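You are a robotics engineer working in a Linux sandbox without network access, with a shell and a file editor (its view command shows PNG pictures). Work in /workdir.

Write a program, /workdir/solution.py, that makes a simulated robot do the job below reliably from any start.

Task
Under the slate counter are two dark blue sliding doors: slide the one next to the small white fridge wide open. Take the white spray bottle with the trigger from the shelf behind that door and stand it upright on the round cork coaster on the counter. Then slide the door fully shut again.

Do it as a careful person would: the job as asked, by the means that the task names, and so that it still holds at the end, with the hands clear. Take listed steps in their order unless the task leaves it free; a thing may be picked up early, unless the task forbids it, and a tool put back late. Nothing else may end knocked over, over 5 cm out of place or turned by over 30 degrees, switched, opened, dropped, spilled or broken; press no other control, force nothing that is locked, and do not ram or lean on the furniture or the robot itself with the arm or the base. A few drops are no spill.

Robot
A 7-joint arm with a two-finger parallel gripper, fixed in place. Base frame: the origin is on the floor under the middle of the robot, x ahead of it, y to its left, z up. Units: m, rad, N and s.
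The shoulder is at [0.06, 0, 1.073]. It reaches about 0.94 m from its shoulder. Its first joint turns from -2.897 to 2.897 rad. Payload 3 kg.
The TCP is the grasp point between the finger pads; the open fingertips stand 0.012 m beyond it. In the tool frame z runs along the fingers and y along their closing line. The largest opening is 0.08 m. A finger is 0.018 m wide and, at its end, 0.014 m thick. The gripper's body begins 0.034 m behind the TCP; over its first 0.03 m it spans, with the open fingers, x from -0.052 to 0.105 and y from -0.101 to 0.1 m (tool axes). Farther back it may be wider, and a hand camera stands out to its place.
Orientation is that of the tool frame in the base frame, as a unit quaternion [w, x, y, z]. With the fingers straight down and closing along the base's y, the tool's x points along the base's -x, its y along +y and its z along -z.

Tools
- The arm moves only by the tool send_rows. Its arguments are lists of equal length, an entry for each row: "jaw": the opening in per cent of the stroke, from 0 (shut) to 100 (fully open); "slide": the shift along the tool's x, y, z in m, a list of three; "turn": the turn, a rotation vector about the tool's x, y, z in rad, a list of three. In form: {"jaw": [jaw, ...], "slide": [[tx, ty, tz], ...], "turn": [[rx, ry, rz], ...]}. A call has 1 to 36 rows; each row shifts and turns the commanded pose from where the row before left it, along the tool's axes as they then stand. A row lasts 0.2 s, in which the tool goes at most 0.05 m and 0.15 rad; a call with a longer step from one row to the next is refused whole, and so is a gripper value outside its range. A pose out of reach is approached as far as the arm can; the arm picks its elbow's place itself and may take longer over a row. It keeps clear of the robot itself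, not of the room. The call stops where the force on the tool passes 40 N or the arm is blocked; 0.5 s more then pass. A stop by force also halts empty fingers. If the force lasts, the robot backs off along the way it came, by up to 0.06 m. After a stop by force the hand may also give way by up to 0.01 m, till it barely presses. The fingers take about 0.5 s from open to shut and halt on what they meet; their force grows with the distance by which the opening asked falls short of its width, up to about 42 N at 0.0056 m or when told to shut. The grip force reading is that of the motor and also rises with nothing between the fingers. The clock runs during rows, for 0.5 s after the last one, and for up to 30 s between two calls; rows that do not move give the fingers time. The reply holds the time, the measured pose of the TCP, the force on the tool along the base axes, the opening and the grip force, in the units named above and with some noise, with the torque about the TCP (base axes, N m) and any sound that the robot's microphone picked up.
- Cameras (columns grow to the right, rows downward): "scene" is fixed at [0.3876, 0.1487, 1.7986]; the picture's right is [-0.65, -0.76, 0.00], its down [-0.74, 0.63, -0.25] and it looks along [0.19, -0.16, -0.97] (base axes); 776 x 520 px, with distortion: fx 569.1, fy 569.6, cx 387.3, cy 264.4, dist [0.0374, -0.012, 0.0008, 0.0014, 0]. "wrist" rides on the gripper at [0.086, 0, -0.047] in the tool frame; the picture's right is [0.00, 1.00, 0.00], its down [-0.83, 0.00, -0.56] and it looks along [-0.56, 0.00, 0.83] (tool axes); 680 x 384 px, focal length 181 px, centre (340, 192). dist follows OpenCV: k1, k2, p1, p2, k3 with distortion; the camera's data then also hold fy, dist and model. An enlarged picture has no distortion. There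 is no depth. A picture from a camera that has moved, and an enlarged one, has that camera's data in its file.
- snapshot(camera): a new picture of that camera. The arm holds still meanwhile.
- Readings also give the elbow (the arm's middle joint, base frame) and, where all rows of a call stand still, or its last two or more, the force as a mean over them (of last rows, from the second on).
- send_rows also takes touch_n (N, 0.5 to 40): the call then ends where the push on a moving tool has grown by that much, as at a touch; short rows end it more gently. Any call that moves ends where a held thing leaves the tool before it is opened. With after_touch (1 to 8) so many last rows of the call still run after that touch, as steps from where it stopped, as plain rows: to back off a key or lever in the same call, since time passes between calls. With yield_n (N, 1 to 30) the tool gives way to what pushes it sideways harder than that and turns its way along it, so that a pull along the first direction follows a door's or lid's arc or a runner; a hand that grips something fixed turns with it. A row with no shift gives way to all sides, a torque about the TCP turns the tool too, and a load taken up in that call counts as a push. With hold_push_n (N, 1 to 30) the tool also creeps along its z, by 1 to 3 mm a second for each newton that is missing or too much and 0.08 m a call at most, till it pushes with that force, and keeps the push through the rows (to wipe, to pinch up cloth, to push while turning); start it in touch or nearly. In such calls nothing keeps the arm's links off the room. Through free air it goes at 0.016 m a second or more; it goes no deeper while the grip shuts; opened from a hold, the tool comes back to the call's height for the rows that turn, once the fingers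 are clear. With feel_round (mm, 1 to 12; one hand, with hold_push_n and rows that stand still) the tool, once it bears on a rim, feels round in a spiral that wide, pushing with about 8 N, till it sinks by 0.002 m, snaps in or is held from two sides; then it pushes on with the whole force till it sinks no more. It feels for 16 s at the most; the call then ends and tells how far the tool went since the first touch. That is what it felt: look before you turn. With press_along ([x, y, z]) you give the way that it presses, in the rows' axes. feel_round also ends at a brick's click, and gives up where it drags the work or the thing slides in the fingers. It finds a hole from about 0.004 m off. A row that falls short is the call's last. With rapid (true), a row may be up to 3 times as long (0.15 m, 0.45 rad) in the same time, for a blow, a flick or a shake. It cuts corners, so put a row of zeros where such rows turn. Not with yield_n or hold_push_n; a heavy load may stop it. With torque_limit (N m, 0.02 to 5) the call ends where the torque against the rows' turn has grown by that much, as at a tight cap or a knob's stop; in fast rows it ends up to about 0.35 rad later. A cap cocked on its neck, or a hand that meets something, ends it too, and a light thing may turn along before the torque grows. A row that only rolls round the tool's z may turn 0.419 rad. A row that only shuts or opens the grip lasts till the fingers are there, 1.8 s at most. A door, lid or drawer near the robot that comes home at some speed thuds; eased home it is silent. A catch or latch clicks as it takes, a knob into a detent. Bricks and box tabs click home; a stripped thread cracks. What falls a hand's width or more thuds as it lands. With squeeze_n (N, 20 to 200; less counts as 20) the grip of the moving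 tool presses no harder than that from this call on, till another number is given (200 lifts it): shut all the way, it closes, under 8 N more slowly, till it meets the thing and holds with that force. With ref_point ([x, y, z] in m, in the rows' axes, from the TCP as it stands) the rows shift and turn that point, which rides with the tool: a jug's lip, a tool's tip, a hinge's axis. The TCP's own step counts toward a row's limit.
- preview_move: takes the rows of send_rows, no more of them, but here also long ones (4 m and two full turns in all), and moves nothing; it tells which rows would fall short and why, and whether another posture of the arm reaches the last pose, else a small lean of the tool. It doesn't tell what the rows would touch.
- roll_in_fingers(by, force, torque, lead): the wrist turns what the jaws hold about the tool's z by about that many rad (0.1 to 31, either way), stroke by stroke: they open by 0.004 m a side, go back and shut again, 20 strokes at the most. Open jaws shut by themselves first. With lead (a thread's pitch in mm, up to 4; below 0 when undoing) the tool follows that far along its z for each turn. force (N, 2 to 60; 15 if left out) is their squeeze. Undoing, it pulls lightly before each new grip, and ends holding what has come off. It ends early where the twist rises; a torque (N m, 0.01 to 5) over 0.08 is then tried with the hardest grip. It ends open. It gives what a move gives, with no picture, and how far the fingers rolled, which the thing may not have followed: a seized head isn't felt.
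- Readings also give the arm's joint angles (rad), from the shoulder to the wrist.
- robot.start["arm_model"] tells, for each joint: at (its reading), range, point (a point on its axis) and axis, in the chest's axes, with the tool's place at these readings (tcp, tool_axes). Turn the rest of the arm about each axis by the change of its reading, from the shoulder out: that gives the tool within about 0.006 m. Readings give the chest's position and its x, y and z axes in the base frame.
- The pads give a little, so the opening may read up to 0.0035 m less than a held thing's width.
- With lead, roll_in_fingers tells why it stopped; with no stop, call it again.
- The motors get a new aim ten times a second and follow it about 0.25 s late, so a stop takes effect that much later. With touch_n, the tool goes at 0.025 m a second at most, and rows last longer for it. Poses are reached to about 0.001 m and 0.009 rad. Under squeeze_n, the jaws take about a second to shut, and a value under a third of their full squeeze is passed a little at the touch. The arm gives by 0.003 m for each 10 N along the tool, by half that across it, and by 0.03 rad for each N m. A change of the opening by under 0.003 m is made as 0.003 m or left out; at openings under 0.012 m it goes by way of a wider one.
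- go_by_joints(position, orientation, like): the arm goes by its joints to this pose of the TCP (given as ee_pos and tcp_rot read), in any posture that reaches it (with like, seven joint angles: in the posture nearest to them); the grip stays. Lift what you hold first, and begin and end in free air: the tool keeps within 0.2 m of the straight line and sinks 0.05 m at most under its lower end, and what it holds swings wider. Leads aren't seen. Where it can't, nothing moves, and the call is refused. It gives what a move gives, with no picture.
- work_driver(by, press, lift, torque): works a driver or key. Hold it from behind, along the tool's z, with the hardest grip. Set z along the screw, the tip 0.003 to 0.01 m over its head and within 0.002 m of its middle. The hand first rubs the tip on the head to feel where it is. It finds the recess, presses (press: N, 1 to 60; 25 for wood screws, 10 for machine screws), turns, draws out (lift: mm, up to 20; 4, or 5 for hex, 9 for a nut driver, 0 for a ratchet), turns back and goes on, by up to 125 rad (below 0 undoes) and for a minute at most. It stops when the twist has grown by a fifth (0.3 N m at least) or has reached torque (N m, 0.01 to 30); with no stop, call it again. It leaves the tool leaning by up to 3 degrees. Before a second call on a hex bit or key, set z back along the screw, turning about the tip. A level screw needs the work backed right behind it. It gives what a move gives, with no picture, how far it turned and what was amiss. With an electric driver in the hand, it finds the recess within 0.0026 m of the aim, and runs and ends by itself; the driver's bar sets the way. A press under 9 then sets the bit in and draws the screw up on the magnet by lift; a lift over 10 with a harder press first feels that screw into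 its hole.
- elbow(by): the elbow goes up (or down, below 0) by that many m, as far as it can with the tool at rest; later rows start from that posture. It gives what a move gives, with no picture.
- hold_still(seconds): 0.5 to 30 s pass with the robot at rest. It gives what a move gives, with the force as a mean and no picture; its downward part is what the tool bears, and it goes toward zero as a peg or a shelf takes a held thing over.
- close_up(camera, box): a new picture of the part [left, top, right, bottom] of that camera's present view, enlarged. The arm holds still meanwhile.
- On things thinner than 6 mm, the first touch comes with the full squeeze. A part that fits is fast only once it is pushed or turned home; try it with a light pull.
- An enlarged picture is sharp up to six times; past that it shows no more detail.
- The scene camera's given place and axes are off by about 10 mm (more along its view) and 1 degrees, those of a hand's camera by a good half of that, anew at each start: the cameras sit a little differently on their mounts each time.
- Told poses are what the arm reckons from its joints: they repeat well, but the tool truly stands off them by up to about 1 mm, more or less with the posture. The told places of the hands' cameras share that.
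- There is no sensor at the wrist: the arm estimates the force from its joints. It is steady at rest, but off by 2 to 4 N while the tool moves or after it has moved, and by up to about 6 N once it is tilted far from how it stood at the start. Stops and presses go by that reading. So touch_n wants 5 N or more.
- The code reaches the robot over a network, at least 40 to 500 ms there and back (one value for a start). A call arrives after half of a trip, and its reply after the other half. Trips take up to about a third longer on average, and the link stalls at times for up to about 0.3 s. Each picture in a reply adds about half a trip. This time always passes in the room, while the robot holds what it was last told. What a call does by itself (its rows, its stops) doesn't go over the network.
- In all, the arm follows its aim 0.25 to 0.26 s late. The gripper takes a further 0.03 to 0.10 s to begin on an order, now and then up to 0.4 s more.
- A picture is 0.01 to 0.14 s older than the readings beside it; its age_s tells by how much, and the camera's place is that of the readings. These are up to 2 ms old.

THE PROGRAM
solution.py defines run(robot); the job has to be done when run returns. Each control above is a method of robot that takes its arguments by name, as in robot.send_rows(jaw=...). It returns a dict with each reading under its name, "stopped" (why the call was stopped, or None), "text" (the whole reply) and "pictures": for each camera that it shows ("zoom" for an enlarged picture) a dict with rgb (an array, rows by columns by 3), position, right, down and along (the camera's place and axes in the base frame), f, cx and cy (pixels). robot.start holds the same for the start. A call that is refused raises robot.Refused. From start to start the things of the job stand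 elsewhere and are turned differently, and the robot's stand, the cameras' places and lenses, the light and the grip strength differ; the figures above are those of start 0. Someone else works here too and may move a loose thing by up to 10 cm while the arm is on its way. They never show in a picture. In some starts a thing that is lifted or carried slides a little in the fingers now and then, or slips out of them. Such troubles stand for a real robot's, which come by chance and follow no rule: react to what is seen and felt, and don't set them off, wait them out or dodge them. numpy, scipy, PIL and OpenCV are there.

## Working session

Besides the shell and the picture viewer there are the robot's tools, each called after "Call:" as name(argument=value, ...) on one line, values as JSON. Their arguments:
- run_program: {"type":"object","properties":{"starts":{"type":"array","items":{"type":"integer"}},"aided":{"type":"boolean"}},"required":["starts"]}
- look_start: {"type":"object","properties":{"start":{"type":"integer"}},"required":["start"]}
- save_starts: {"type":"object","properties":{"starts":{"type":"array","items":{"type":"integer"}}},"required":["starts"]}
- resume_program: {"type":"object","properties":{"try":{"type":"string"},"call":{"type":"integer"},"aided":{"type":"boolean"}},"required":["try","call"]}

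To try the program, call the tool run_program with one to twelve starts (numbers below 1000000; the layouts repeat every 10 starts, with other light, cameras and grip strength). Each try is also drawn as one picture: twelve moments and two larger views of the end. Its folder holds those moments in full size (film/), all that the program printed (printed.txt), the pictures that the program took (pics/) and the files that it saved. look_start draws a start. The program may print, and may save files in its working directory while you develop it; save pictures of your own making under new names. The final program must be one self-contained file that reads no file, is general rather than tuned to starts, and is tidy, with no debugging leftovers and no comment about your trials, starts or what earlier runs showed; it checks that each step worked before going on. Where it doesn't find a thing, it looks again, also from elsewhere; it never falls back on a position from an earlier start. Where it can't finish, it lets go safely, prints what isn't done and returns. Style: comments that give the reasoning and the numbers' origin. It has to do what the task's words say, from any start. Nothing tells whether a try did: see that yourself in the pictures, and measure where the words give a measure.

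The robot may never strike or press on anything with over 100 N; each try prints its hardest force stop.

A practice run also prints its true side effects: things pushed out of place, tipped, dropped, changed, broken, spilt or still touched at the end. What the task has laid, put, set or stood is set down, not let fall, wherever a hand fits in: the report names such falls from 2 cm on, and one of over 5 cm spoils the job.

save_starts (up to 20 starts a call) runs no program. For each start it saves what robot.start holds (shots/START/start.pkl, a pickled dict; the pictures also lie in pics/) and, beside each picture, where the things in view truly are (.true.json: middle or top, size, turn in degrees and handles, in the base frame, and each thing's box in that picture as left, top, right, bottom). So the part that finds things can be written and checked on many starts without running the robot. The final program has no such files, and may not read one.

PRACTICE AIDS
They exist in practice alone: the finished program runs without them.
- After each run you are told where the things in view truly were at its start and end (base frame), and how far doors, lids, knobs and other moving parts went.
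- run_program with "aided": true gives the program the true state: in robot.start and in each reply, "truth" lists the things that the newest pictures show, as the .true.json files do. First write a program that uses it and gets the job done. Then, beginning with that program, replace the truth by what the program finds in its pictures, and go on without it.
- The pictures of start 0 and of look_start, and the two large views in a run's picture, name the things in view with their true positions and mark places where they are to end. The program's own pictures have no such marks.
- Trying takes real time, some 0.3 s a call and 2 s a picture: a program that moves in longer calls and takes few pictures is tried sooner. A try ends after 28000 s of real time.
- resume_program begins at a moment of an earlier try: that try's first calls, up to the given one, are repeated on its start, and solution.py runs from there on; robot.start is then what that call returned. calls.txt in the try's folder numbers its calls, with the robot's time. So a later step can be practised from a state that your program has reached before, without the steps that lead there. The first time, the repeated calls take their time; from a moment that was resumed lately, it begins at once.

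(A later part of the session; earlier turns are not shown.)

```bash
cd /workdir; cat > dev/kin.py <<'EOF'
import numpy as np, pickle, json
from scipy.spatial.transform import Rotation as Rot
class Arm:
    def __init__(s, start):
        m=start['arm_model']
        s.at=np.array(m['at']); s.lo,s.hi=np.array(m['range']).T
        c=np.array(start['chest position'])
        s.p=np.array(m['point'])+c; s.a=np.array(m['axis']); s.a/=np.linalg.norm(s.a,axis=1)[:,None]
        s.tcp=np.array(m['tcp'])+c; s.R=np.array(m['tool_axes']).T
    def fk(s,q):
        R=np.eye(3); t=np.zeros(3); P=[];A=[]
        for i in range(7):
            p=R@s.p[i]+t; a=R@s.a[i]; P.append(p);A.append(a)
            x,y,z=a; K=np.array([[0,-z,y],[z,0,-x],[-y,x,0]]); d=q[i]-s.at[i]
            Ri=np.eye(3)+np.sin(d)*K+(1-np.cos(d))*K@K
            R=Ri@R; t=Ri@(t-p)+p
        return R@s.tcp+t, R@s.R, np.array(P), np.array(A)
    def ik(s,p,R,q0,it=100,margin=0.05):
        q=np.array(q0,float)
        for k in range(it):
            t,Rt,P,A=s.fk(q)
            e=np.r_[p-t,0.3*Rot.from_matrix(R@Rt.T).as_rotvec()]
            if np.linalg.norm(e)<2e-4: return q,True
            J=np.vstack([np.cross(A,t-P).T,0.3*A.T])
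            free=np.ones(7)
            for _ in range(3):
                Jf=J*free
                dq=Jf.T@np.linalg.solve(Jf@Jf.T+1e-4*np.eye(6),e)
                bad=((q<=s.lo+margin+1e-9)&(dq<0))|((q>=s.hi-margin-1e-9)&(dq>0))
                if not bad.any(): break
                free[bad]=0
            dq*=min(1,0.3/np.abs(dq).max())
            q=np.clip(q+dq,s.lo+margin,s.hi-margin)
        return q,False
def tool(yaw,pitch,roll):
    # z points along heading yaw, pitched down; roll 0 = camera on top
    z=np.array([np.cos(yaw)*np.cos(pitch),np.sin(yaw)*np.cos(pitch),-np.sin(pitch)])
    x=np.array([np.cos(yaw)*np.sin(pitch),np.sin(yaw)*np.sin(pitch),np.cos(pitch)])
    R=np.column_stack([x,np.cross(z,x),z])
    return R@Rot.from_rotvec([0,0,roll]).as_matrix()
def start(i): return pickle.load(open(f'/workdir/shots/{i}/start.pkl','rb'))
def layout(i):
    for c in('scene','wrist'):
        for t in json.load(open(f'/workdir/shots/{i}/pics/000_{c}.true.json'))['things']:
            if 'door' in t['name']:
                v=np.array(t['axis']); v/=np.linalg.norm(v)
                return np.array(t['handles'][0]),np.arctan2(-v[0],v[1])
EOF
cd dev; python3 -c "
from kin import *
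np.set_printoptions(precision=2,suppress=True,linewidth=150)
A=Arm(start(0))
for i in range(10):
    h,yaw=layout(i); n=np.array([np.cos(yaw),np.sin(yaw),0]); v=np.array([-n[1],n[0],0])
    sh=np.array([.06,0,0])
    print(i,np.degrees(yaw),'u',(h-sh)@n,'v',(h-sh)@v)
    for pitch in (0,15,30,45):
      o=[]
      for s in (0,.27,.54):
        q,ok=A.ik(h+s*v,tool(yaw,np.radians(pitch),0),[yaw,0.6,0,1.8,0,0,-3.0])
        o.append(str(q)+str(ok))
      print('  ',pitch,*o)
"
```

```text
0 -0.0 u 0.5780000000000001 v -0.218
   0 [-1.35  1.68  0.66  1.7  -1.15 -0.53 -3.6 ]False [ 1.2   1.68 -0.64  1.84  1.07 -0.53 -2.56]False [ 1.34  1.68 -0.6   1.45  1.42 -0.53 -3.06]False
   15 [-1.24  1.68  0.6   1.63 -1.02 -0.53 -3.6 ]False [ 1.12  1.68 -0.69  1.86  0.65 -0.53 -2.29]False [ 1.29  1.68 -0.58  1.54  1.04 -0.53 -2.72]False
   30 [-1.12  1.68  0.54  1.57 -0.86 -0.53 -3.6 ]False [ 0.97  1.68 -0.63  1.75  0.55 -0.53 -2.4 ]False [ 1.14  1.68 -0.46  1.39  1.04 -0.53 -2.92]False
   45 [-0.88  1.52  0.38  1.65 -0.51 -0.53 -3.6 ]False [ 0.72  1.5  -0.58  1.79 -0.03 -0.53 -2.27]False [ 1.11  1.62 -0.48  1.46  0.8  -0.35 -2.73]True
1 45.0 u 0.4956818536117699 v -0.37547370081005677
   0 [-0.84  1.68  0.62  1.69 -1.34 -0.53 -3.53]False [-0.74  1.68  0.59  1.95 -1.39 -0.53 -3.6 ]False [ 2.41  1.68 -0.61  2.09  1.07 -0.53 -2.28]False
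   15 [-0.71  1.68  0.53  1.51 -1.46 -0.53 -3.26]False [-0.62  1.68  0.55  1.89 -1.23 -0.53 -3.6 ]False [ 2.28  1.68 -0.56  1.95  1.13 -0.53 -2.49]False
   30 [-0.6   1.68  0.46  1.44 -1.33 -0.53 -3.27]False [-0.48  1.68  0.51  1.83 -1.05 -0.53 -3.6 ]False [ 2.24  1.68 -0.65  2.04  0.55 -0.53 -2.02]False
   45 [-0.64  1.63  0.54  1.56 -1.04 -0.28 -3.6 ]True [-0.11  1.43  0.38  1.94 -0.52 -0.53 -3.6 ]False [ 2.15  1.68 -0.73  2.    0.1  -0.53 -1.74]False
2 -45.0 u 0.49497474683058323 v 0.03959797974644664
   0 [ 0.71  1.68 -0.57  2.05  1.3  -0.53 -2.52]False [ 0.87  1.68 -0.63  1.86  1.2  -0.53 -2.53]False [ 0.71  1.68 -0.58  1.09  1.8  -0.53 -3.6 ]False
   15 [ 0.65  1.68 -0.64  2.19  0.69 -0.53 -2.03]False [ 0.73  1.68 -0.54  1.66  1.37 -0.53 -2.85]False [ 0.32  1.68 -0.16  0.8  -1.7   0.96 -0.61]False
   30 [ 0.48  1.68 -0.59  2.03  0.72 -0.53 -2.28]False [ 0.65  1.68 -0.53  1.68  1.06 -0.53 -2.62]False [ 0.19  1.68  0.01  0.76 -1.65  0.8  -0.84]False
   45 [ 0.38  1.68 -0.68  2.03  0.2  -0.53 -1.97]False [ 0.62  1.61 -0.63  1.84  0.36 -0.44 -2.01]True [ 0.35  1.68 -0.42  0.82 -0.76  0.47 -1.24]True
3 -0.0 u 0.6279999999999999 v -0.368
   0 [-1.26  1.68  0.64  1.44 -1.04 -0.53 -3.52]False [-1.05  1.68  0.67  1.6  -0.97 -0.53 -3.6 ]False [ 1.13  1.68 -0.63  1.56  1.12 -0.53 -2.79]False
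   15 [-1.13  1.68  0.52  1.31 -1.04 -0.53 -3.35]False [-0.93  1.68  0.61  1.54 -0.79 -0.53 -3.6 ]False [ 1.07  1.68 -0.65  1.62  0.73 -0.53 -2.5 ]False
   30 [-0.92  1.68  0.25  1.06 -1.18 -0.53 -2.86]False [-0.79  1.68  0.53  1.47 -0.59 -0.53 -3.6 ]False [ 0.98  1.68 -0.63  1.58  0.47 -0.53 -2.38]False
   45 [-1.09  1.68  0.58  1.25 -0.77 -0.17 -3.6 ]False [-0.53  1.5   0.35  1.58 -0.17 -0.53 -3.6 ]False [ 0.91  1.66 -0.7   1.59 -0.   -0.53 -2.01]False
4 -0.0 u 0.5780000000000001 v -0.218
   0 [-1.35  1.68  0.66  1.7  -1.15 -0.53 -3.6 ]False [ 1.2   1.68 -0.64  1.84  1.07 -0.53 -2.56]False [ 1.34  1.68 -0.6   1.45  1.42 -0.53 -3.06]False
   15 [-1.24  1.68  0.6   1.63 -1.02 -0.53 -3.6 ]False [ 1.12  1.68 -0.69  1.86  0.65 -0.53 -2.29]False [ 1.29  1.68 -0.58  1.54  1.04 -0.53 -2.72]False
   30 [-1.12  1.68  0.54  1.57 -0.86 -0.53 -3.6 ]False [ 0.97  1.68 -0.63  1.75  0.55 -0.53 -2.4 ]False [ 1.14  1.68 -0.46  1.39  1.04 -0.53 -2.92]False
   45 [-0.88  1.52  0.38  1.65 -0.51 -0.53 -3.6 ]False [ 0.72  1.5  -0.58  1.79 -0.03 -0.53 -2.27]False [ 1.11  1.62 -0.48  1.46  0.8  -0.35 -2.73]True
5 -0.0 u 0.6279999999999999 v -0.268
   0 [-1.17  1.68  0.59  1.42 -1.24 -0.53 -3.3 ]False [ 0.94  1.68 -0.72  1.72  0.72 -0.53 -2.41]False [ 1.22  1.68 -0.65  1.55  1.02 -0.53 -2.69]False
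   15 [-1.12  1.68  0.59  1.48 -0.9  -0.53 -3.57]False [ 0.78  1.68 -0.62  1.56  0.69 -0.53 -2.63]False [ 1.13  1.68 -0.6   1.5   0.87 -0.53 -2.67]False
   30 [-1.    1.68  0.51  1.41 -0.75 -0.53 -3.56]False [ 0.69  1.68 -0.69  1.58  0.17 -0.53 -2.26]False [ 1.    1.68 -0.51  1.41  0.75 -0.53 -2.72]False
   45 [-0.91  1.61  0.45  1.41 -0.57 -0.39 -3.6 ]True [ 0.04  1.4  -0.05  1.61 -0.04 -0.53 -3.05]False [ 0.9   1.61 -0.43  1.38  0.63 -0.38 -2.76]True
6 45.0 u 0.5953839097590731 v -0.12586500705120543
   0 [-0.42  1.68  0.66  1.69 -1.09 -0.53 -3.6 ]False [ 2.    1.68 -0.63  1.65  1.22 -0.53 -2.8 ]False [ 2.14  1.68 -0.64  1.45  1.12 -0.53 -2.81]False
   15 [-0.3   1.68  0.61  1.63 -0.93 -0.53 -3.6 ]False [ 1.9   1.68 -0.59  1.61  1.01 -0.53 -2.74]False [ 1.97  1.68 -0.47  1.21  1.29 -0.53 -3.2 ]False
   30 [-0.17  1.68  0.54  1.57 -0.74 -0.53 -3.6 ]False [ 1.82  1.68 -0.59  1.65  0.66 -0.53 -2.49]False [ 1.8   1.68 -0.26  1.03  1.34 -0.53 -3.52]False
   45 [ 0.12  1.48  0.37  1.67 -0.3  -0.53 -3.6 ]False [ 1.72  1.6  -0.64  1.72  0.12 -0.53 -2.15]False [ 1.94  1.68 -0.78  1.23 -0.48 -0.03 -1.31]True
7 -0.0 u 0.5780000000000001 v -0.218
   0 [-1.35  1.68  0.66  1.7  -1.15 -0.53 -3.6 ]False [ 1.2   1.68 -0.64  1.84  1.07 -0.53 -2.56]False [ 1.34  1.68 -0.6   1.45  1.42 -0.53 -3.06]False
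   15 [-1.24  1.68  0.6   1.63 -1.02 -0.53 -3.6 ]False [ 1.12  1.68 -0.69  1.86  0.65 -0.53 -2.29]False [ 1.29  1.68 -0.58  1.54  1.04 -0.53 -2.72]False
   30 [-1.12  1.68  0.54  1.57 -0.86 -0.53 -3.6 ]False [ 0.97  1.68 -0.63  1.75  0.55 -0.53 -2.4 ]False [ 1.14  1.68 -0.46  1.39  1.04 -0.53 -2.92]False
   45 [-0.88  1.52  0.38  1.65 -0.51 -0.53 -3.6 ]False [ 0.72  1.5  -0.58  1.79 -0.03 -0.53 -2.27]False [ 1.11  1.62 -0.48  1.46  0.8  -0.35 -2.73]True
8 45.0 u 0.5451793282948282 v -0.22556706319850858
   0 [-0.67  1.68  0.64  1.77 -1.24 -0.53 -3.6 ]False [ 2.15  1.68 -0.7   2.08  0.79 -0.53 -2.14]False [ 2.24  1.68 -0.61  1.6   1.4  -0.53 -2.91]False
   15 [-0.57  1.68  0.59  1.7  -1.11 -0.53 -3.6 ]False [ 2.02  1.68 -0.67  1.99  0.68 -0.53 -2.21]False [ 2.19  1.68 -0.61  1.67  1.02 -0.53 -2.58]False
   30 [-0.44  1.68  0.53  1.64 -0.96 -0.53 -3.6 ]False [ 1.87  1.68 -0.62  1.85  0.63 -0.53 -2.37]False [ 2.05  1.68 -0.5   1.52  1.04 -0.53 -2.78]False
   45 [-0.19  1.5   0.38  1.72 -0.59 -0.53 -3.6 ]False [ 1.65  1.5  -0.6   1.93  0.13 -0.53 -2.27]False [ 1.98  1.58 -0.51  1.63  0.62 -0.41 -2.48]True
9 -0.0 u 0.5780000000000001 v -0.268
   0 [-1.38  1.68  0.65  1.68 -1.12 -0.53 -3.6 ]False [ 1.1   1.68 -0.65  1.79  1.08 -0.53 -2.63]False [ 1.35  1.68 -0.61  1.59  1.3  -0.53 -2.87]False
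   15 [-1.26  1.68  0.58  1.55 -1.1  -0.53 -3.5 ]False [ 1.03  1.68 -0.7   1.85  0.6  -0.53 -2.3 ]False [ 1.31  1.68 -0.64  1.67  0.88 -0.53 -2.5 ]False
   30 [-1.16  1.68  0.53  1.53 -0.88 -0.53 -3.6 ]False [ 0.91  1.68 -0.72  1.8   0.26 -0.53 -2.15]False [ 1.13  1.68 -0.49  1.48  0.98 -0.53 -2.82]False
   45 [-0.96  1.54  0.39  1.59 -0.59 -0.5  -3.59]True [ 0.04  1.29 -0.05  1.81 -0.06 -0.53 -3.04]False [ 1.1   1.6  -0.57  1.64  0.36 -0.45 -2.27]True/workdir/dev/kin.py:32: RuntimeWarning: divide by zero encountered in scalar divide
  dq*=min(1,0.3/np.abs(dq).max())
```

```bash
cd /workdir/dev; python3 -W ignore -c "
from kin import *
np.set_printoptions(precision=2,suppress=True,linewidth=200)
A=Arm(start(0))
for i in (0,1,2,3,6):
    h,yaw=layout(i); n=np.array([np.cos(yaw),np.sin(yaw),0]); v=np.array([-n[1],n[0],0])
    sh=np.array([.06,0,0])
    print(i,np.degrees(yaw),'u',(h-sh)@n,'v',(h-sh)@v)
    for pitch in (0,15,30,45):
     for sg in (1,-1):
      o=[];q=[yaw-0.3,1.0,0,1.6,2.6*sg,1.0,0]
      for s in (0,.27,.54):
        q,ok=A.ik(h+s*v,tool(yaw,np.radians(pitch),0),q)
        o.append(str(q)+str(ok))
      print('  ',pitch,*o)
"
```

```text
0 -0.0 u 0.5780000000000001 v -0.218
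   0 [-0.51  1.46 -0.01  1.62  2.63  1.52  0.04]True [-0.37  1.51  0.33  1.79  2.81  1.61 -0.36]True [-0.19  1.68  0.64  1.65  2.81  1.54 -0.67]False
   0 [ 0.3   1.68 -0.58  1.69 -2.81  1.59  0.62]False [ 0.59  1.5  -0.3   1.77 -2.6   1.52  0.32]True [ 0.74  1.53 -0.05  1.39 -2.38  1.38 -0.12]True
   15 [-0.47  1.32 -0.02  1.7   2.65  1.21  0.07]True [-0.59  1.47  0.5   1.86  2.81  1.25 -0.54]True [-0.33  1.68  0.72  1.71  2.81  1.3  -0.73]False
   15 [ 0.5   1.68 -0.69  1.77 -2.81  1.31  0.76]False [ 0.8   1.46 -0.49  1.83 -2.6   1.12  0.49]True [ 0.94  1.44 -0.3   1.45 -2.19  0.92 -0.02]True
   30 [-0.41  1.24 -0.03  1.69  2.64  0.87  0.14]True [-0.97  1.68  0.76  1.82  2.81  0.86 -0.99]False [-0.42  1.68  0.75  1.7   2.81  1.07 -0.72]False
   30 [ 0.63  1.68 -0.74  1.79 -2.81  1.05  0.82]False [ 0.92  1.47 -0.62  1.8  -2.79  0.76  0.72]True [ 1.14  1.52 -0.64  1.38 -2.04  0.37  0.11]True
   45 [-0.36  1.22 -0.02  1.59  2.55  0.5   0.28]True [ 1.16  1.68 -0.84  1.71  2.81  0.5   1.66]False [ 1.17  1.68 -0.67  1.06  2.81 -0.15  1.65]False
   45 [ 0.66  1.68 -0.75  1.71 -2.81  0.77  0.77]False [-0.19  1.13  0.25  1.73 -2.81  0.53 -0.49]False [ 0.2   1.35  0.37  1.46 -2.37  0.67 -0.73]True
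1 45.0 u 0.4956818536117699 v -0.37547370081005677
   0 [ 0.07  1.51 -0.17  1.5   2.43  1.58  0.22]True [ 0.24  1.43  0.1   1.96  2.6   1.73 -0.21]True [ 0.46  1.63  0.45  1.93  2.81  1.82 -0.56]True
   0 [ 0.92  1.68 -0.64  1.8  -2.81  1.69  0.72]False [ 1.23  1.59 -0.39  1.97 -2.72  1.79  0.53]True [ 1.44  1.42 -0.07  1.9  -2.5   1.67  0.16]True
   15 [ 0.13  1.37 -0.19  1.61  2.4   1.31  0.25]True [ 0.29  1.27  0.1   2.05  2.72  1.43 -0.17]True [ 0.18  1.64  0.6   2.02  2.79  1.49 -0.77]True
   15 [ 1.07  1.68 -0.7   1.87 -2.81  1.48  0.76]False [ 1.39  1.52 -0.51  2.06 -2.79  1.47  0.64]True [ 1.62  1.31 -0.24  1.97 -2.46  1.25  0.27]True
   30 [ 0.2   1.28 -0.19  1.63  2.34  1.    0.34]True [ 0.35  1.15  0.1   2.06  2.81  1.08 -0.13]True [-0.05  1.68  0.69  2.06  2.81  1.19 -0.95]False
   30 [ 1.31  1.68 -0.81  1.96 -2.81  1.14  0.89]False [ 1.77  1.68 -0.69  2.07 -2.81  1.1   1.02]False [ 2.05  1.44 -0.6   1.91 -2.48  0.66  0.67]True
   45 [ 0.26  1.25 -0.18  1.59  2.2   0.68  0.5 ]True [ 0.34  1.1   0.14  1.97  2.81  0.68 -0.11]False [-0.15  1.68  0.69  2.05  2.81  0.96 -0.97]False
   45 [ 1.39  1.68 -0.82  1.93 -2.81  0.86  0.85]False [ 1.85  1.68 -0.69  2.05 -2.81  0.89  1.05]False [ 1.79  1.27 -0.49  1.86 -2.79  0.47  0.61]True
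2 -45.0 u 0.49497474683058323 v 0.03959797974644664
   0 [-1.18  1.49  0.26  2.01  2.77  1.81 -0.37]True [-1.    1.68  0.6   1.85  2.81  1.74 -0.69]False [-0.48  1.68  0.66  1.4   2.81  1.64 -0.62]False
   0 [-0.45  1.43 -0.09  2.01 -2.81  1.83  0.18]True [-0.26  1.48  0.23  1.68 -2.61  1.71 -0.19]True [ 0.34  1.68 -0.08  0.79 -1.93  1.23 -0.47]False
   15 [-1.35  1.4   0.38  2.09  2.8   1.46 -0.48]True [-1.17  1.68  0.67  1.93  2.81  1.5  -0.77]False [-0.56  1.68  0.69  1.44  2.81  1.48 -0.57]False
   15 [-0.34  1.29 -0.18  2.09 -2.81  1.47  0.25]True [-0.17  1.32  0.12  1.77 -2.46  1.33 -0.14]True [ 0.14  1.68  0.23  0.82 -2.1   1.11 -0.65]False
   30 [-1.82  1.57  0.65  2.08  2.79  1.02 -0.94]True [-1.31  1.68  0.71  1.97  2.81  1.26 -0.81]False [-0.88  1.68  0.94  1.64  2.81  1.04 -0.77]False
   30 [-0.04  1.27 -0.41  2.08 -2.81  1.03  0.5 ]True [ 0.16  1.25 -0.24  1.74 -2.26  0.77  0.02]True [ 0.19  1.68  0.01  0.76 -1.65  0.8  -0.84]False
   45 [-2.    1.68  0.7   2.03  2.81  0.78 -1.13]False [-1.32  1.68  0.69  1.92  2.81  1.1  -0.72]False [-0.86  1.68  0.93  1.45  2.81  0.61 -0.56]False
   45 [-0.2   1.03 -0.33  2.04 -2.81  0.74  0.21]False [ 0.01  1.2  -0.18  1.68 -2.29  0.48 -0.12]True [ 0.12  1.65  0.05  0.76 -1.37  0.64 -1.13]True
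3 -0.0 u 0.6279999999999999 v -0.368
   0 [-0.61  1.68 -0.1   1.04  2.52  1.28  0.33]True [-0.43  1.48  0.16  1.6   2.73  1.45 -0.12]True [-0.31  1.68  0.56  1.55  2.81  1.47 -0.56]False
   0 [ 0.12  1.68 -0.68  1.49 -2.81  1.39  0.65]False [ 0.42  1.63 -0.49  1.6  -2.75  1.45  0.49]True [ 0.65  1.52 -0.24  1.5  -2.5   1.33  0.12]True
   15 [-0.54  1.54 -0.13  1.16  2.46  1.02  0.39]True [-0.39  1.35  0.15  1.66  2.81  1.13 -0.1 ]True [-0.52  1.68  0.71  1.63  2.81  1.16 -0.74]False
   15 [ 0.34  1.68 -0.86  1.61 -2.81  1.09  0.83]False [ 0.64  1.65 -0.68  1.66 -2.77  1.11  0.72]True [ 0.89  1.51 -0.5   1.53 -2.41  0.87  0.31]True
   30 [-0.48  1.48 -0.15  1.16  2.33  0.72  0.55]True [-0.55  1.33  0.34  1.6   2.81  0.71 -0.27]True [-0.63  1.68  0.76  1.64  2.81  0.89 -0.79]False
   30 [ 0.41  1.68 -0.91  1.58 -2.81  0.84  0.82]False [ 0.77  1.68 -0.77  1.65 -2.81  0.82  0.86]False [ 1.01  1.57 -0.7   1.45 -2.55  0.44  0.59]True
   45 [-0.44  1.47 -0.12  1.09  1.98  0.45  0.88]True [ 0.24  1.32 -0.38  1.53  2.81  0.51  0.65]True [ 1.07  1.68 -0.77  1.3   2.81  0.16  1.61]False
   45 [-0.9   1.68  0.29  0.89 -1.68 -0.36 -2.38]False [-1.04  1.68  0.81  1.45 -2.81  0.33 -1.6 ]False [-0.59  1.68  0.85  1.56 -2.81  0.76 -1.27]True
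6 45.0 u 0.5953839097590731 v -0.12586500705120543
   0 [ 0.37  1.45  0.08  1.69  2.74  1.54 -0.07]True [ 0.43  1.64  0.51  1.68  2.8   1.55 -0.54]True [ 0.66  1.68  0.75  1.58  2.81  1.41 -0.75]False
   0 [ 1.16  1.62 -0.48  1.69 -2.79  1.56  0.51]True [ 1.4   1.48 -0.2   1.65 -2.55  1.45  0.16]True [ 1.54  1.68  0.04  1.02 -2.35  1.27 -0.34]False
   15 [ 0.41  1.31  0.07  1.76  2.79  1.22 -0.04]True [ 0.17  1.68  0.69  1.74  2.8   1.23 -0.78]True [ 0.49  1.68  0.89  1.66  2.81  1.15 -0.86]False
   15 [ 1.4   1.64 -0.66  1.76 -2.8   1.22  0.74]True [ 1.67  1.45 -0.46  1.69 -2.46  0.98  0.36]True [ 1.72  1.58 -0.27  1.1  -2.    0.84 -0.29]True
   30 [ 0.41  1.23  0.11  1.73  2.81  0.84 -0.04]True [ 0.04  1.68  0.75  1.77  2.81  0.95 -0.87]False [ 0.43  1.68  0.91  1.63  2.81  0.91 -0.82]False
   30 [ 1.57  1.68 -0.75  1.77 -2.81  0.93  0.89]False [ 1.83  1.51 -0.66  1.62 -2.61  0.55  0.65]True [ 1.9   1.64 -0.67  1.1  -1.51  0.32 -0.4 ]True
   45 [0.53 1.21 0.03 1.61 2.81 0.47 0.1 ]True [ 1.98  1.68 -0.81  1.51  2.81  0.28  1.7 ]False [ 1.61  1.68  0.03  0.71  1.72 -0.52  2.03]False
   45 [ 1.58  1.68 -0.76  1.67 -2.81  0.66  0.84]False [ 1.32  1.26 -0.26  1.56 -2.81  0.38  0.18]True [ 1.64  1.51 -0.38  1.1  -1.45  0.23 -0.83]True
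```

```bash
cd /workdir; cat > dev/explore_lib.py <<'EOF'
import numpy as np, pickle
from scipy.spatial.transform import Rotation as Rot
def tool(yaw,pitch,roll=0):
    z=np.array([np.cos(yaw)*np.cos(pitch),np.sin(yaw)*np.cos(pitch),-np.sin(pitch)])
    x=np.array([np.cos(yaw)*np.sin(pitch),np.sin(yaw)*np.sin(pitch),np.cos(pitch)])
    R=np.column_stack([x,np.cross(z,x),z])
    return R@Rot.from_rotvec([0,0,roll]).as_matrix()
D=np.radians
class Bot:
    def __init__(s,robot):
        s.r=robot; s.last=robot.start; s.jaw=100 if robot.start['finger_gap']>0.07 else 0; s.log=[]
    def pose(s):
        w,x,y,z=s.last['tcp_rot']
        return np.array(s.last['ee_pos']),Rot.from_quat([x,y,z,w]).as_matrix()
    def note(s,r,tag=''):
        if 'ee_pos' in r: s.last=r
        print(tag,r.get('time'),r.get('ee_pos'),'F',r.get('contact_force'),'gap',r.get('finger_gap'),'q',r.get('joint angles'),'stop',r['stopped'],list(r.get('pictures',{})))
        s.log.append((tag,r))
        return r
    def move(s,p,R=None,jaw=None,step=0.04,turn=0.12,**kw):
        p0,R0=s.pose()
        if R is None: R=R0
        if jaw is not None: s.jaw=jaw
        rv=Rot.from_matrix(R0.T@R).as_rotvec()
        n=max(1,int(np.ceil(max(np.linalg.norm(p-p0)/step,np.linalg.norm(rv)/turn))))
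        sl=[((R0@Rot.from_rotvec(rv*i/n).as_matrix()).T@(p-p0)/n).tolist() for i in range(n)]
        for i in range(0,n,36):
            k=len(sl[i:i+36])
            r=s.note(s.r.send_rows(jaw=[s.jaw]*k,slide=sl[i:i+36],turn=[(rv/n).tolist()]*k,**kw),'move')
            if r['stopped']: break
        p1,R1=s.pose()
        print('   err',np.round(p1-p,4),np.round(Rot.from_matrix(R1@R.T).as_rotvec(),3))
        return r
    def joints(s,p,R,like=None):
        x,y,z,w=Rot.from_matrix(R).as_quat()
        kw={} if like is None else dict(like=[float(a) for a in like])
        try:
            return s.note(s.r.go_by_joints(position=[float(a) for a in p],orientation=[w,x,y,z],**kw),'joints')
        except s.r.Refused as e:
            print('refused',e)
    def snap(s,cam='wrist'): return s.note(s.r.snapshot(camera=cam),'snap')
    def zoom(s,box,cam='wrist'): return s.note(s.r.close_up(camera=cam,box=[int(b) for b in box]),'zoom')
    def save(s): pickle.dump(s.log,open('log.pkl','wb'))
def door(robot):
    tr=robot.start['truth']
    if isinstance(tr,dict): tr=tr.get('things',tr)
    for t in tr:
        if 'door' in t['name']:
            v=np.array(t['axis']); v/=np.linalg.norm(v)
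            return np.array(t['handles'][0]),np.arctan2(-v[0],v[1]),np.array([v[1],-v[0],0]),v
Z=np.array([0,0,1.])
EOF
cat dev/explore_lib.py > solution.py; cat >> solution.py <<'EOF'
def run(robot):
    print(robot.start['truth'])
    b=Bot(robot); h,yaw,n,v=door(robot)
    r=b.move(h-0.2*n+0.15*v+0.45*Z,tool(yaw,D(75),np.pi)); print(r['text'])
    r=b.move(h-0.2*n+0.15*v+0.15*Z,tool(yaw,D(60),np.pi))
    r=b.snap(); print(r['text'])
    r=b.move(h-0.1*n+0.05*v+0.05*Z,tool(yaw,D(55),np.pi))
    r=b.snap()
    r=b.zoom([230,100,400,260]); print(r['text'])
    r=b.move(h-0.07*n-0.06*v+0.05*Z,tool(yaw,D(55),np.pi))
    r=b.snap()
    r=b.zoom([300,60,500,260])
    r=b.snap('scene')
    b.save()
EOF
```

```text
(no output)
```

Call:
run_program(starts=[0], aided=true)

```text
start 0: the program ran to its end; ended at 11 s after 10 calls; force stops 0; side effects: none; picture: runs/003_start0/film.png
truly, at the start (base frame, m): shelf cupboard sliding door middle [0.658, 0.07, 0.441], slid to 0.0 (shut 0.0, open 0.54); cork coaster middle [0.733, 0.03, 0.913], turned 102.0 degrees
truly, at the end (base frame, m): shelf cupboard sliding door middle [0.658, 0.07, 0.441], slid to 0.0 (shut 0.0, open 0.54); cork coaster middle [0.733, 0.03, 0.913], turned 102.0 degrees; small fridge door middle [0.655, -0.556, 0.451], turned to 0.0 degrees (shut 0.0, open 112.0)
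truly, parts that move: shelf cupboard sliding door slides from 0 (shut) to 540 (open) mm: 0 at the start, 0 to 0 on the way, 0 at the end; small fridge door turns from 0 (shut) to 112 (open) degrees: 0 at the start, 0 to 0 on the way, 0 at the end
[{'name': 'shelf cupboard sliding door', 'centre': [0.658, 0.07, 0.441], 'handles': [[0.638, -0.218, 0.56]], 'moves': 'slides', 'axis': [0.0, 1.0, 0.0], 'now': 0.0, 'shut_open': [0.0, 0.54]}, {'name': 'cork coaster', 'centre': [0.733, 0.03, 0.913], 'size': [0.094, 0.094, 0.006], 'yaw': 102.0, 'tilt': 0, 'foot_top_z': [0.91, 0.916]}]
move 3.0 [0.4382, -0.0682, 1.0102] F [0.8, 0.1, -1.1] gap 0.0801 q [0.335, -0.628, -0.599, 2.834, -0.487, 0.637, 0.148] stop None []
   err [ 0.0002 -0.0002  0.0002] [-0.001 -0.001  0.004]
time: 3.0
ee_pos: [0.4382, -0.0682, 1.0102]
tcp_rot: [0.131, -0.002, 0.991, 0.0]
contact_force: [0.8, 0.1, -1.1]
torque: [-0.07, 0.03, 0.19]
finger_gap: 0.0801
finger_force: 0.0
joint angles: [0.335, -0.628, -0.599, 2.834, -0.487, 0.637, 0.148]
elbow: [-0.0481, -0.0868, 1.3689]
joints allow a turn about the tool's z of: [2.967, -4.189]
chest position: [0.0001, 0.0, 1.0729]
chest axes: [[1.0, 0.0, -0.0001], [0.0, 1.0, 0.0], [0.0001, 0.0, 1.0]]
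move 6.4 [0.4376, -0.0684, 0.71] F [-1.6, -0.3, 0.0] gap 0.0801 q [1.323, -1.299, -2.231, 2.602, -2.609, 0.723, 1.218] stop None []
   err [-0.0004 -0.0004 -0.    ] [ 0.001 -0.    -0.004]
snap None None F None gap None q None stop None ['wrist']
taken
move 8.3 [0.5377, -0.1681, 0.6098] F [-2.8, -2.4, -0.7] gap 0.0801 q [1.515, -1.566, -2.325, 2.014, -2.639, 0.454, 1.075] stop None []
   err [-0.0003 -0.0001 -0.0002] [0.001 0.006 0.004]
snap None None F None gap None q None stop None ['wrist']
zoom None None F None gap None q None stop None ['zoom']
2.40 times; it has an f, cx and cy of its own
move 10.2 [0.5679, -0.2786, 0.6112] F [-0.2, -2.2, -0.7] gap 0.0801 q [1.639, -1.497, -2.405, 1.71, -2.342, 0.168, 0.878] stop None []
   err [-0.0001 -0.0006  0.0012] [ 0.002 -0.007  0.001]
snap None None F None gap None q None stop None ['wrist']
zoom None None F None gap None q None stop None ['zoom']
snap None None F None gap None q None stop None ['scene']
```

```bash
cd /workdir; ls -R runs/003_start0; cat runs/003_start0/calls.txt
```

```text
runs/003_start0:
calls.txt
film
film.png
log.pkl
pics
printed.txt
solution.py

runs/003_start0/film:
00_0s.png
01_0s.png
02_6s.png
03_6s.png
04_6s.png
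05_6s.png
06_11s.png
07_11s.png
08_11s.png
09_11s.png
10_11s.png
11_11s.png

runs/003_start0/pics:
000_scene.json
000_scene.png
000_wrist.json
000_wrist.png
004_wrist.json
004_wrist.png
006_wrist.json
006_wrist.png
007_zoom.json
007_zoom.png
009_wrist.json
009_wrist.png
010_zoom.json
010_zoom.png
011_scene.json
011_scene.png
1 3.0 s send_rows
2 6.4 s send_rows
3 6.6 s snapshot
4 8.3 s send_rows
5 8.5 s snapshot
6 8.8 s close_up
7 10.2 s send_rows
8 10.4 s snapshot
9 10.7 s close_up
10 10.9 s snapshot
```

View /workdir/runs/003_start0/film.png

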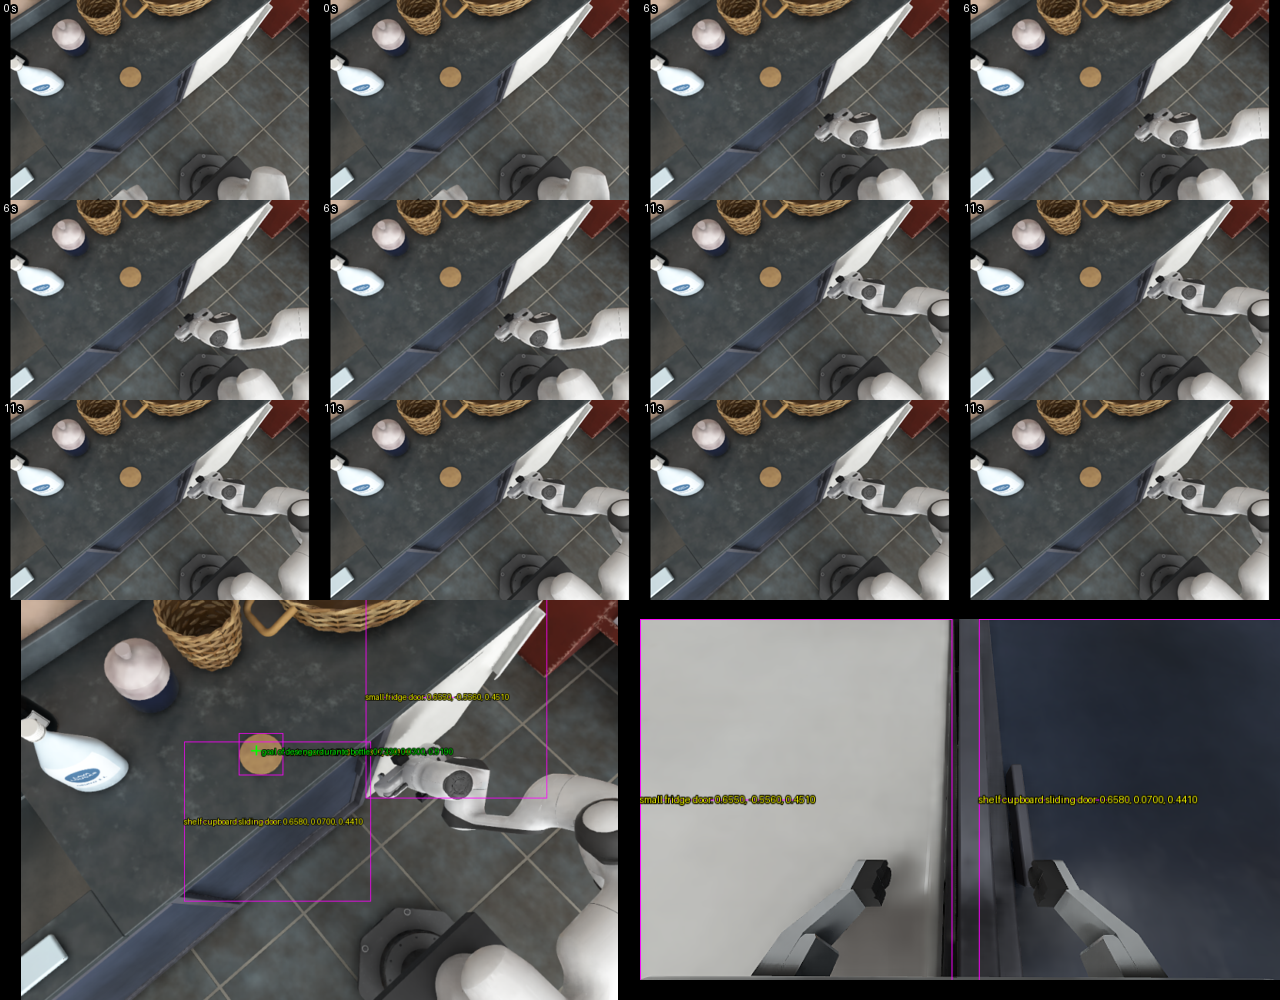

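```bash
cd /workdir; cat > dev/mont.py <<'EOF'
import sys,cv2,numpy as np,glob
out=sys.argv[1]; cols=int(sys.argv[2]); g=float(sys.argv[3]); fs=sys.argv[4:]
ims=[]
for f in fs:
    a=cv2.imread(f); a=(255*(a/255.)**g).astype(np.uint8)
    if 'wrist' in f: a=a[::-1,::-1].copy() if False else a
    cv2.putText(a,f.split('/')[-1][:3]+' '+(f.split('/')[-3] if f.count('/')>1 else ''),(5,15),0,.5,(0,255,0),1); ims.append(a)
H=max(a.shape[0] for a in ims);W=max(a.shape[1] for a in ims)
rows=-(-len(ims)//cols); M=np.zeros((rows*H,cols*W,3),np.uint8)
for i,a in enumerate(ims): M[i//cols*H:i//cols*H+a.shape[0],i%cols*W:i%cols*W+a.shape[1]]=a
cv2.imwrite(out,M)
EOF
P=runs/003_start0/pics; python3 dev/mont.py dev/m.png 2 0.6 $P/004_wrist.png $P/006_wrist.png $P/007_zoom.png $P/009_wrist.png $P/010_zoom.png; cat $P/007_zoom.json
```

```text
{"position": [0.4399, -0.1676, 0.5996], "right": [-0.0025, 1.0, -0.0015], "down": [0.3601, 0.0022, 0.9328], "along": [0.9328, 0.0017, -0.3601], "f": 434.3, "cx": 400.0, "cy": 220.8, "age_s": 0.024}
```

View /workdir/dev/m.png

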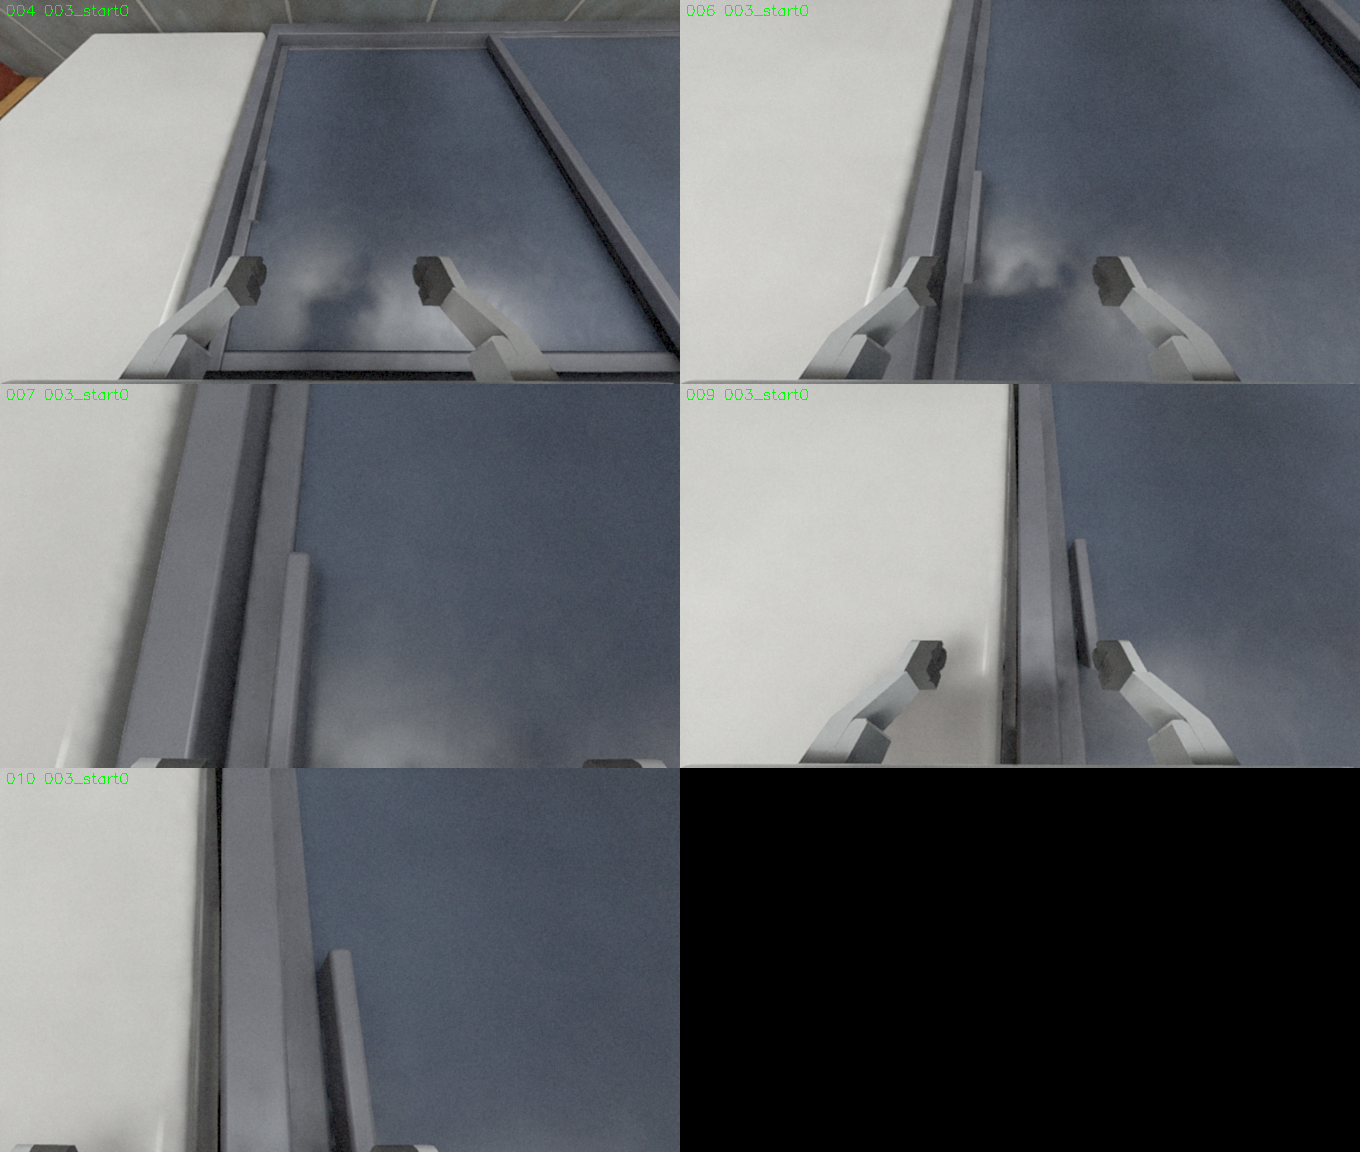

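```bash
cd /workdir; cat > dev/vis.py <<'EOF'
import numpy as np, cv2, json, pickle
def load(f):
    d=json.load(open(f.replace('.png','.json'))); d={k:(np.array(v) if isinstance(v,list) else v) for k,v in d.items()}
    d['rgb']=cv2.imread(f)[:,:,::-1].copy(); return d
def project(c,P):
    d=np.asarray(P)-c['position']; z=d@c['along']; zz=np.maximum(z,1e-6)
    x=d@c['right']/zz; y=d@c['down']/zz
    if 'dist' in c:
        k1,k2,p1,p2,k3=c['dist']; r=x*x+y*y; g=1+k1*r+k2*r*r+k3*r**3
        x,y=x*g+2*p1*x*y+p2*(r+2*x*x), y*g+p1*(r+2*y*y)+2*p2*x*y
    return np.stack([c['cx']+c['f']*x,c['cy']+c.get('fy',c['f'])*y],-1)
def ray(c,u,v):
    d=c['along']+c['right']*(u-c['cx'])/c['f']+c['down']*(v-c['cy'])/c['f']; return d/np.linalg.norm(d)
def rect(c,o,a,b,A,B):
    P=o+A[None,:,None]*a+B[:,None,None]*b
    uv=project(c,P).astype(np.float32)
    return cv2.remap(c['rgb'],uv[...,0],uv[...,1],cv2.INTER_LINEAR)
def tri(obs):
    M=np.zeros((3,3));b=np.zeros(3)
    for c,u,v in obs:
        d=ray(c,u,v); Q=np.eye(3)-np.outer(d,d); M+=Q;b+=Q@c['position']
    p=np.linalg.solve(M,b)
    return p,[np.round(project(c,p)-[u,v],1) for c,u,v in obs]
EOF
cd dev; python3 -c "
from vis import *
import matplotlib; matplotlib.use('Agg'); import matplotlib.pyplot as plt
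P='../runs/003_start0/pics/'
fig,ax=plt.subplots(4,1,figsize=(15,13))
for k,f in enumerate(['004_wrist','007_zoom','009_wrist','010_zoom']):
    c=load(P+f+'.png'); A=np.arange(-0.1,0.1,0.0005); B=np.arange(0.53,0.46,-0.0005)
    im=rect(c,np.array([0.638,-0.218,0]),np.array([0,1,0]),np.array([0,0,1]),A,B)
    ax[k].imshow((im/255.)**0.5,extent=[A[0],A[-1],B[-1],B[0]],aspect='auto'); ax[k].set_title(f+str(c['position']-[0.638,-0.218,0])); ax[k].set_xticks(np.arange(-.1,.1,.01))
plt.tight_layout();plt.savefig('m.png')
"
```

```text
Traceback (most recent call last):
  File "<string>", line 3, in <module>
    import matplotlib; matplotlib.use('Agg'); import matplotlib.pyplot as plt
    ^^^^^^^^^^^^^^^^^
ModuleNotFoundError: No module named 'matplotlib'
```

View /workdir/dev/m.png

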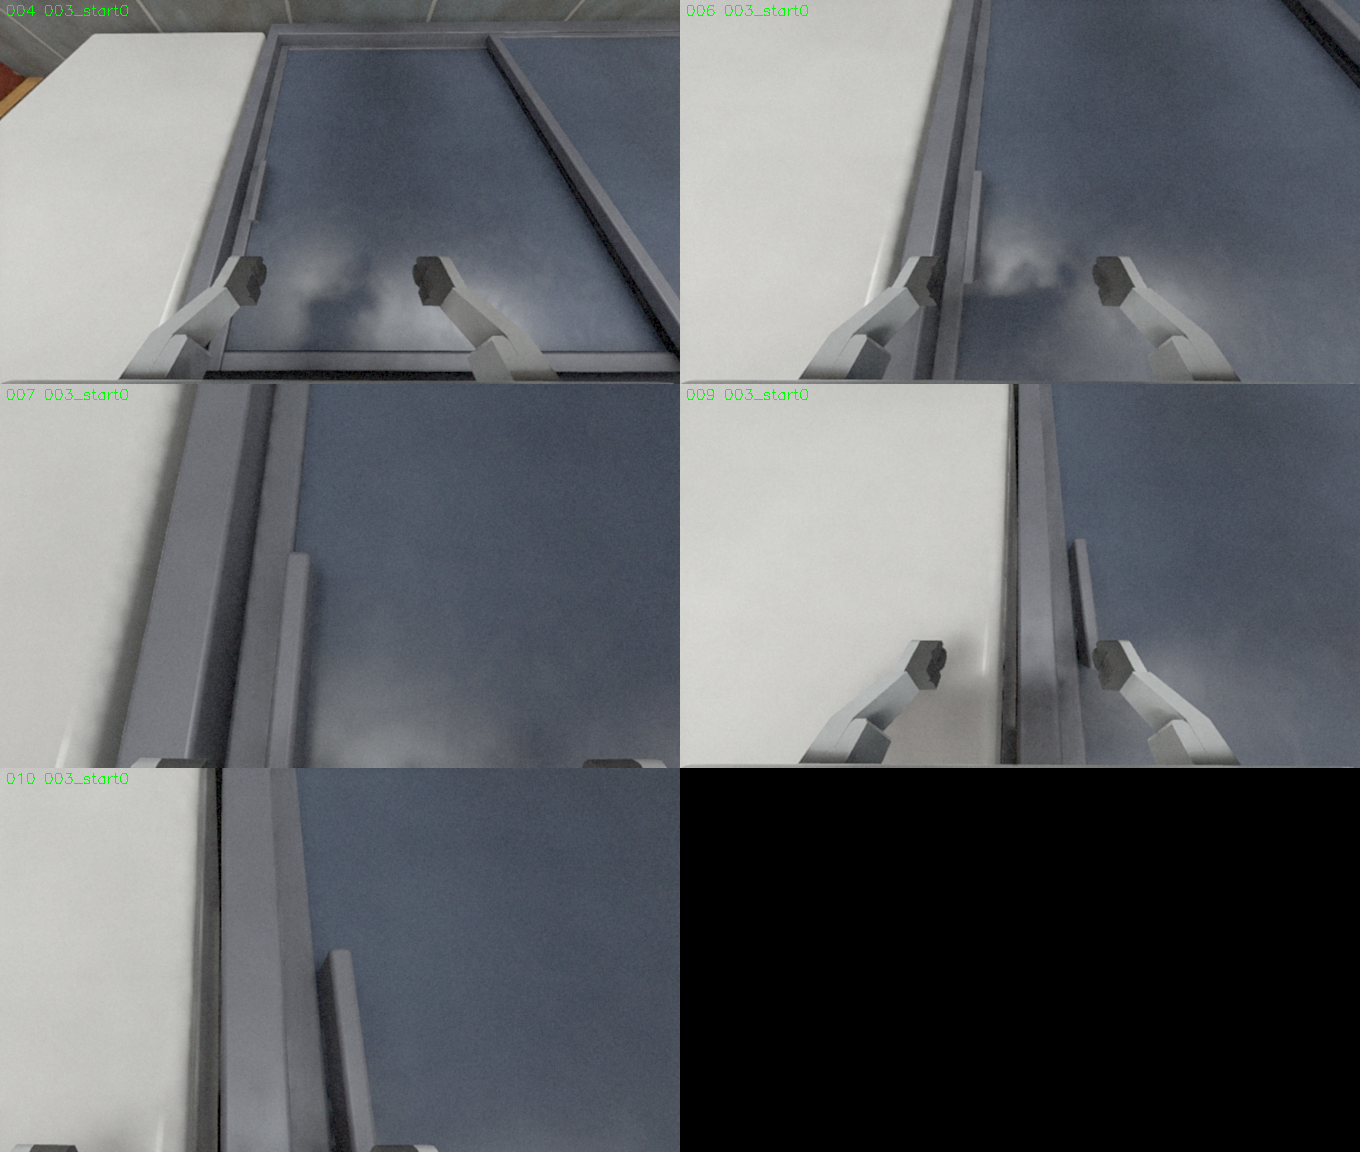

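```bash
cd /workdir/dev; python3 -c "
from vis import *
P='../runs/003_start0/pics/'
o=[]
for k,f in enumerate(['004_wrist','007_zoom','009_wrist','010_zoom']):
    c=load(P+f+'.png'); c['cx']-=.5;c['cy']-=.5; A=np.arange(-0.1,0.06,0.000125); B=np.arange(0.53,0.46,-0.0004)
    im=rect(c,np.array([0.638,-0.218,0]),np.array([0,1,0]),np.array([0,0,1]),A,B)
    im=(255*np.clip(im/150.,0,1)**.7).astype(np.uint8)
    for t in range(-100,60,10): x=int((t+100)*8); cv2.line(im,(x,0),(x,10),(0,255,0)); cv2.putText(im,str(t),(x+2,22),0,.4,(0,160,0))
    print(f,c['position']-[0.638,-0.218,0]); o.append(im)
    pr=im[30:70].mean((0,2)); g=np.gradient(cv2.GaussianBlur(pr[None],(0,0),3)[0])
    print([(round(A[i]*1000,1),round(g[i],1)) for i in range(1,len(g)-1) if abs(g[i])>.5 and abs(g[i])>=abs(g[i-1]) and abs(g[i])>abs(g[i+1])].__repr__().replace('np.float64',''))
cv2.imwrite('m.png',np.vstack(o)[:,:,::-1])
"
```

```text
004_wrist [-0.2992  0.1507  0.7079]
[((-89.4), (-0.7)), ((-82.6), (-1.6)), ((-42.1), (-2.3)), ((-22.0), (1.4)), ((-8.9), (1.2)), ((2.4), (-2.0))]
007_zoom [-0.1981  0.0504  0.5996]
[((-89.2), (-0.6)), ((-87.2), (-0.7)), ((-83.4), (-1.8)), ((-81.0), (-2.3)), ((-79.6), (-2.3)), ((-77.5), (-1.1)), ((-71.2), (4.4)), ((-69.4), (1.0)), ((-42.5), (0.8)), ((-40.7), (-2.5)), ((-38.6), (-2.8)), ((-35.4), (-0.5)), ((-28.2), (-0.8)), ((-27.5), (-0.8)), ((-24.2), (4.1)), ((-21.4), (0.8)), ((-7.6), (-0.8)), ((-6.1), (2.5)), ((3.1), (-1.8)), ((4.6), (-3.3)), ((7.4), (-0.6)), ((12.3), (0.8)), ((14.1), (0.6))]
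009_wrist [-0.168  -0.0601  0.5998]
[((-77.7), (-3.5)), ((-72.2), (-2.9)), ((-68.0), (0.9)), ((-63.0), (-2.0)), ((-61.5), (2.7)), ((-29.4), (-1.6)), ((-10.7), (-3.1)), ((-1.6), (3.8)), ((10.1), (-2.4))]
010_zoom [-0.168  -0.0601  0.5998]
[((-77.6), (-5.3)), ((-72.6), (-3.4)), ((-65.7), (1.1)), ((-63.2), (-3.8)), ((-61.6), (5.2)), ((-59.1), (1.5)), ((-29.4), (-2.0)), ((-10.7), (-3.9)), ((-1.7), (3.8)), ((10.3), (-2.8))]
```

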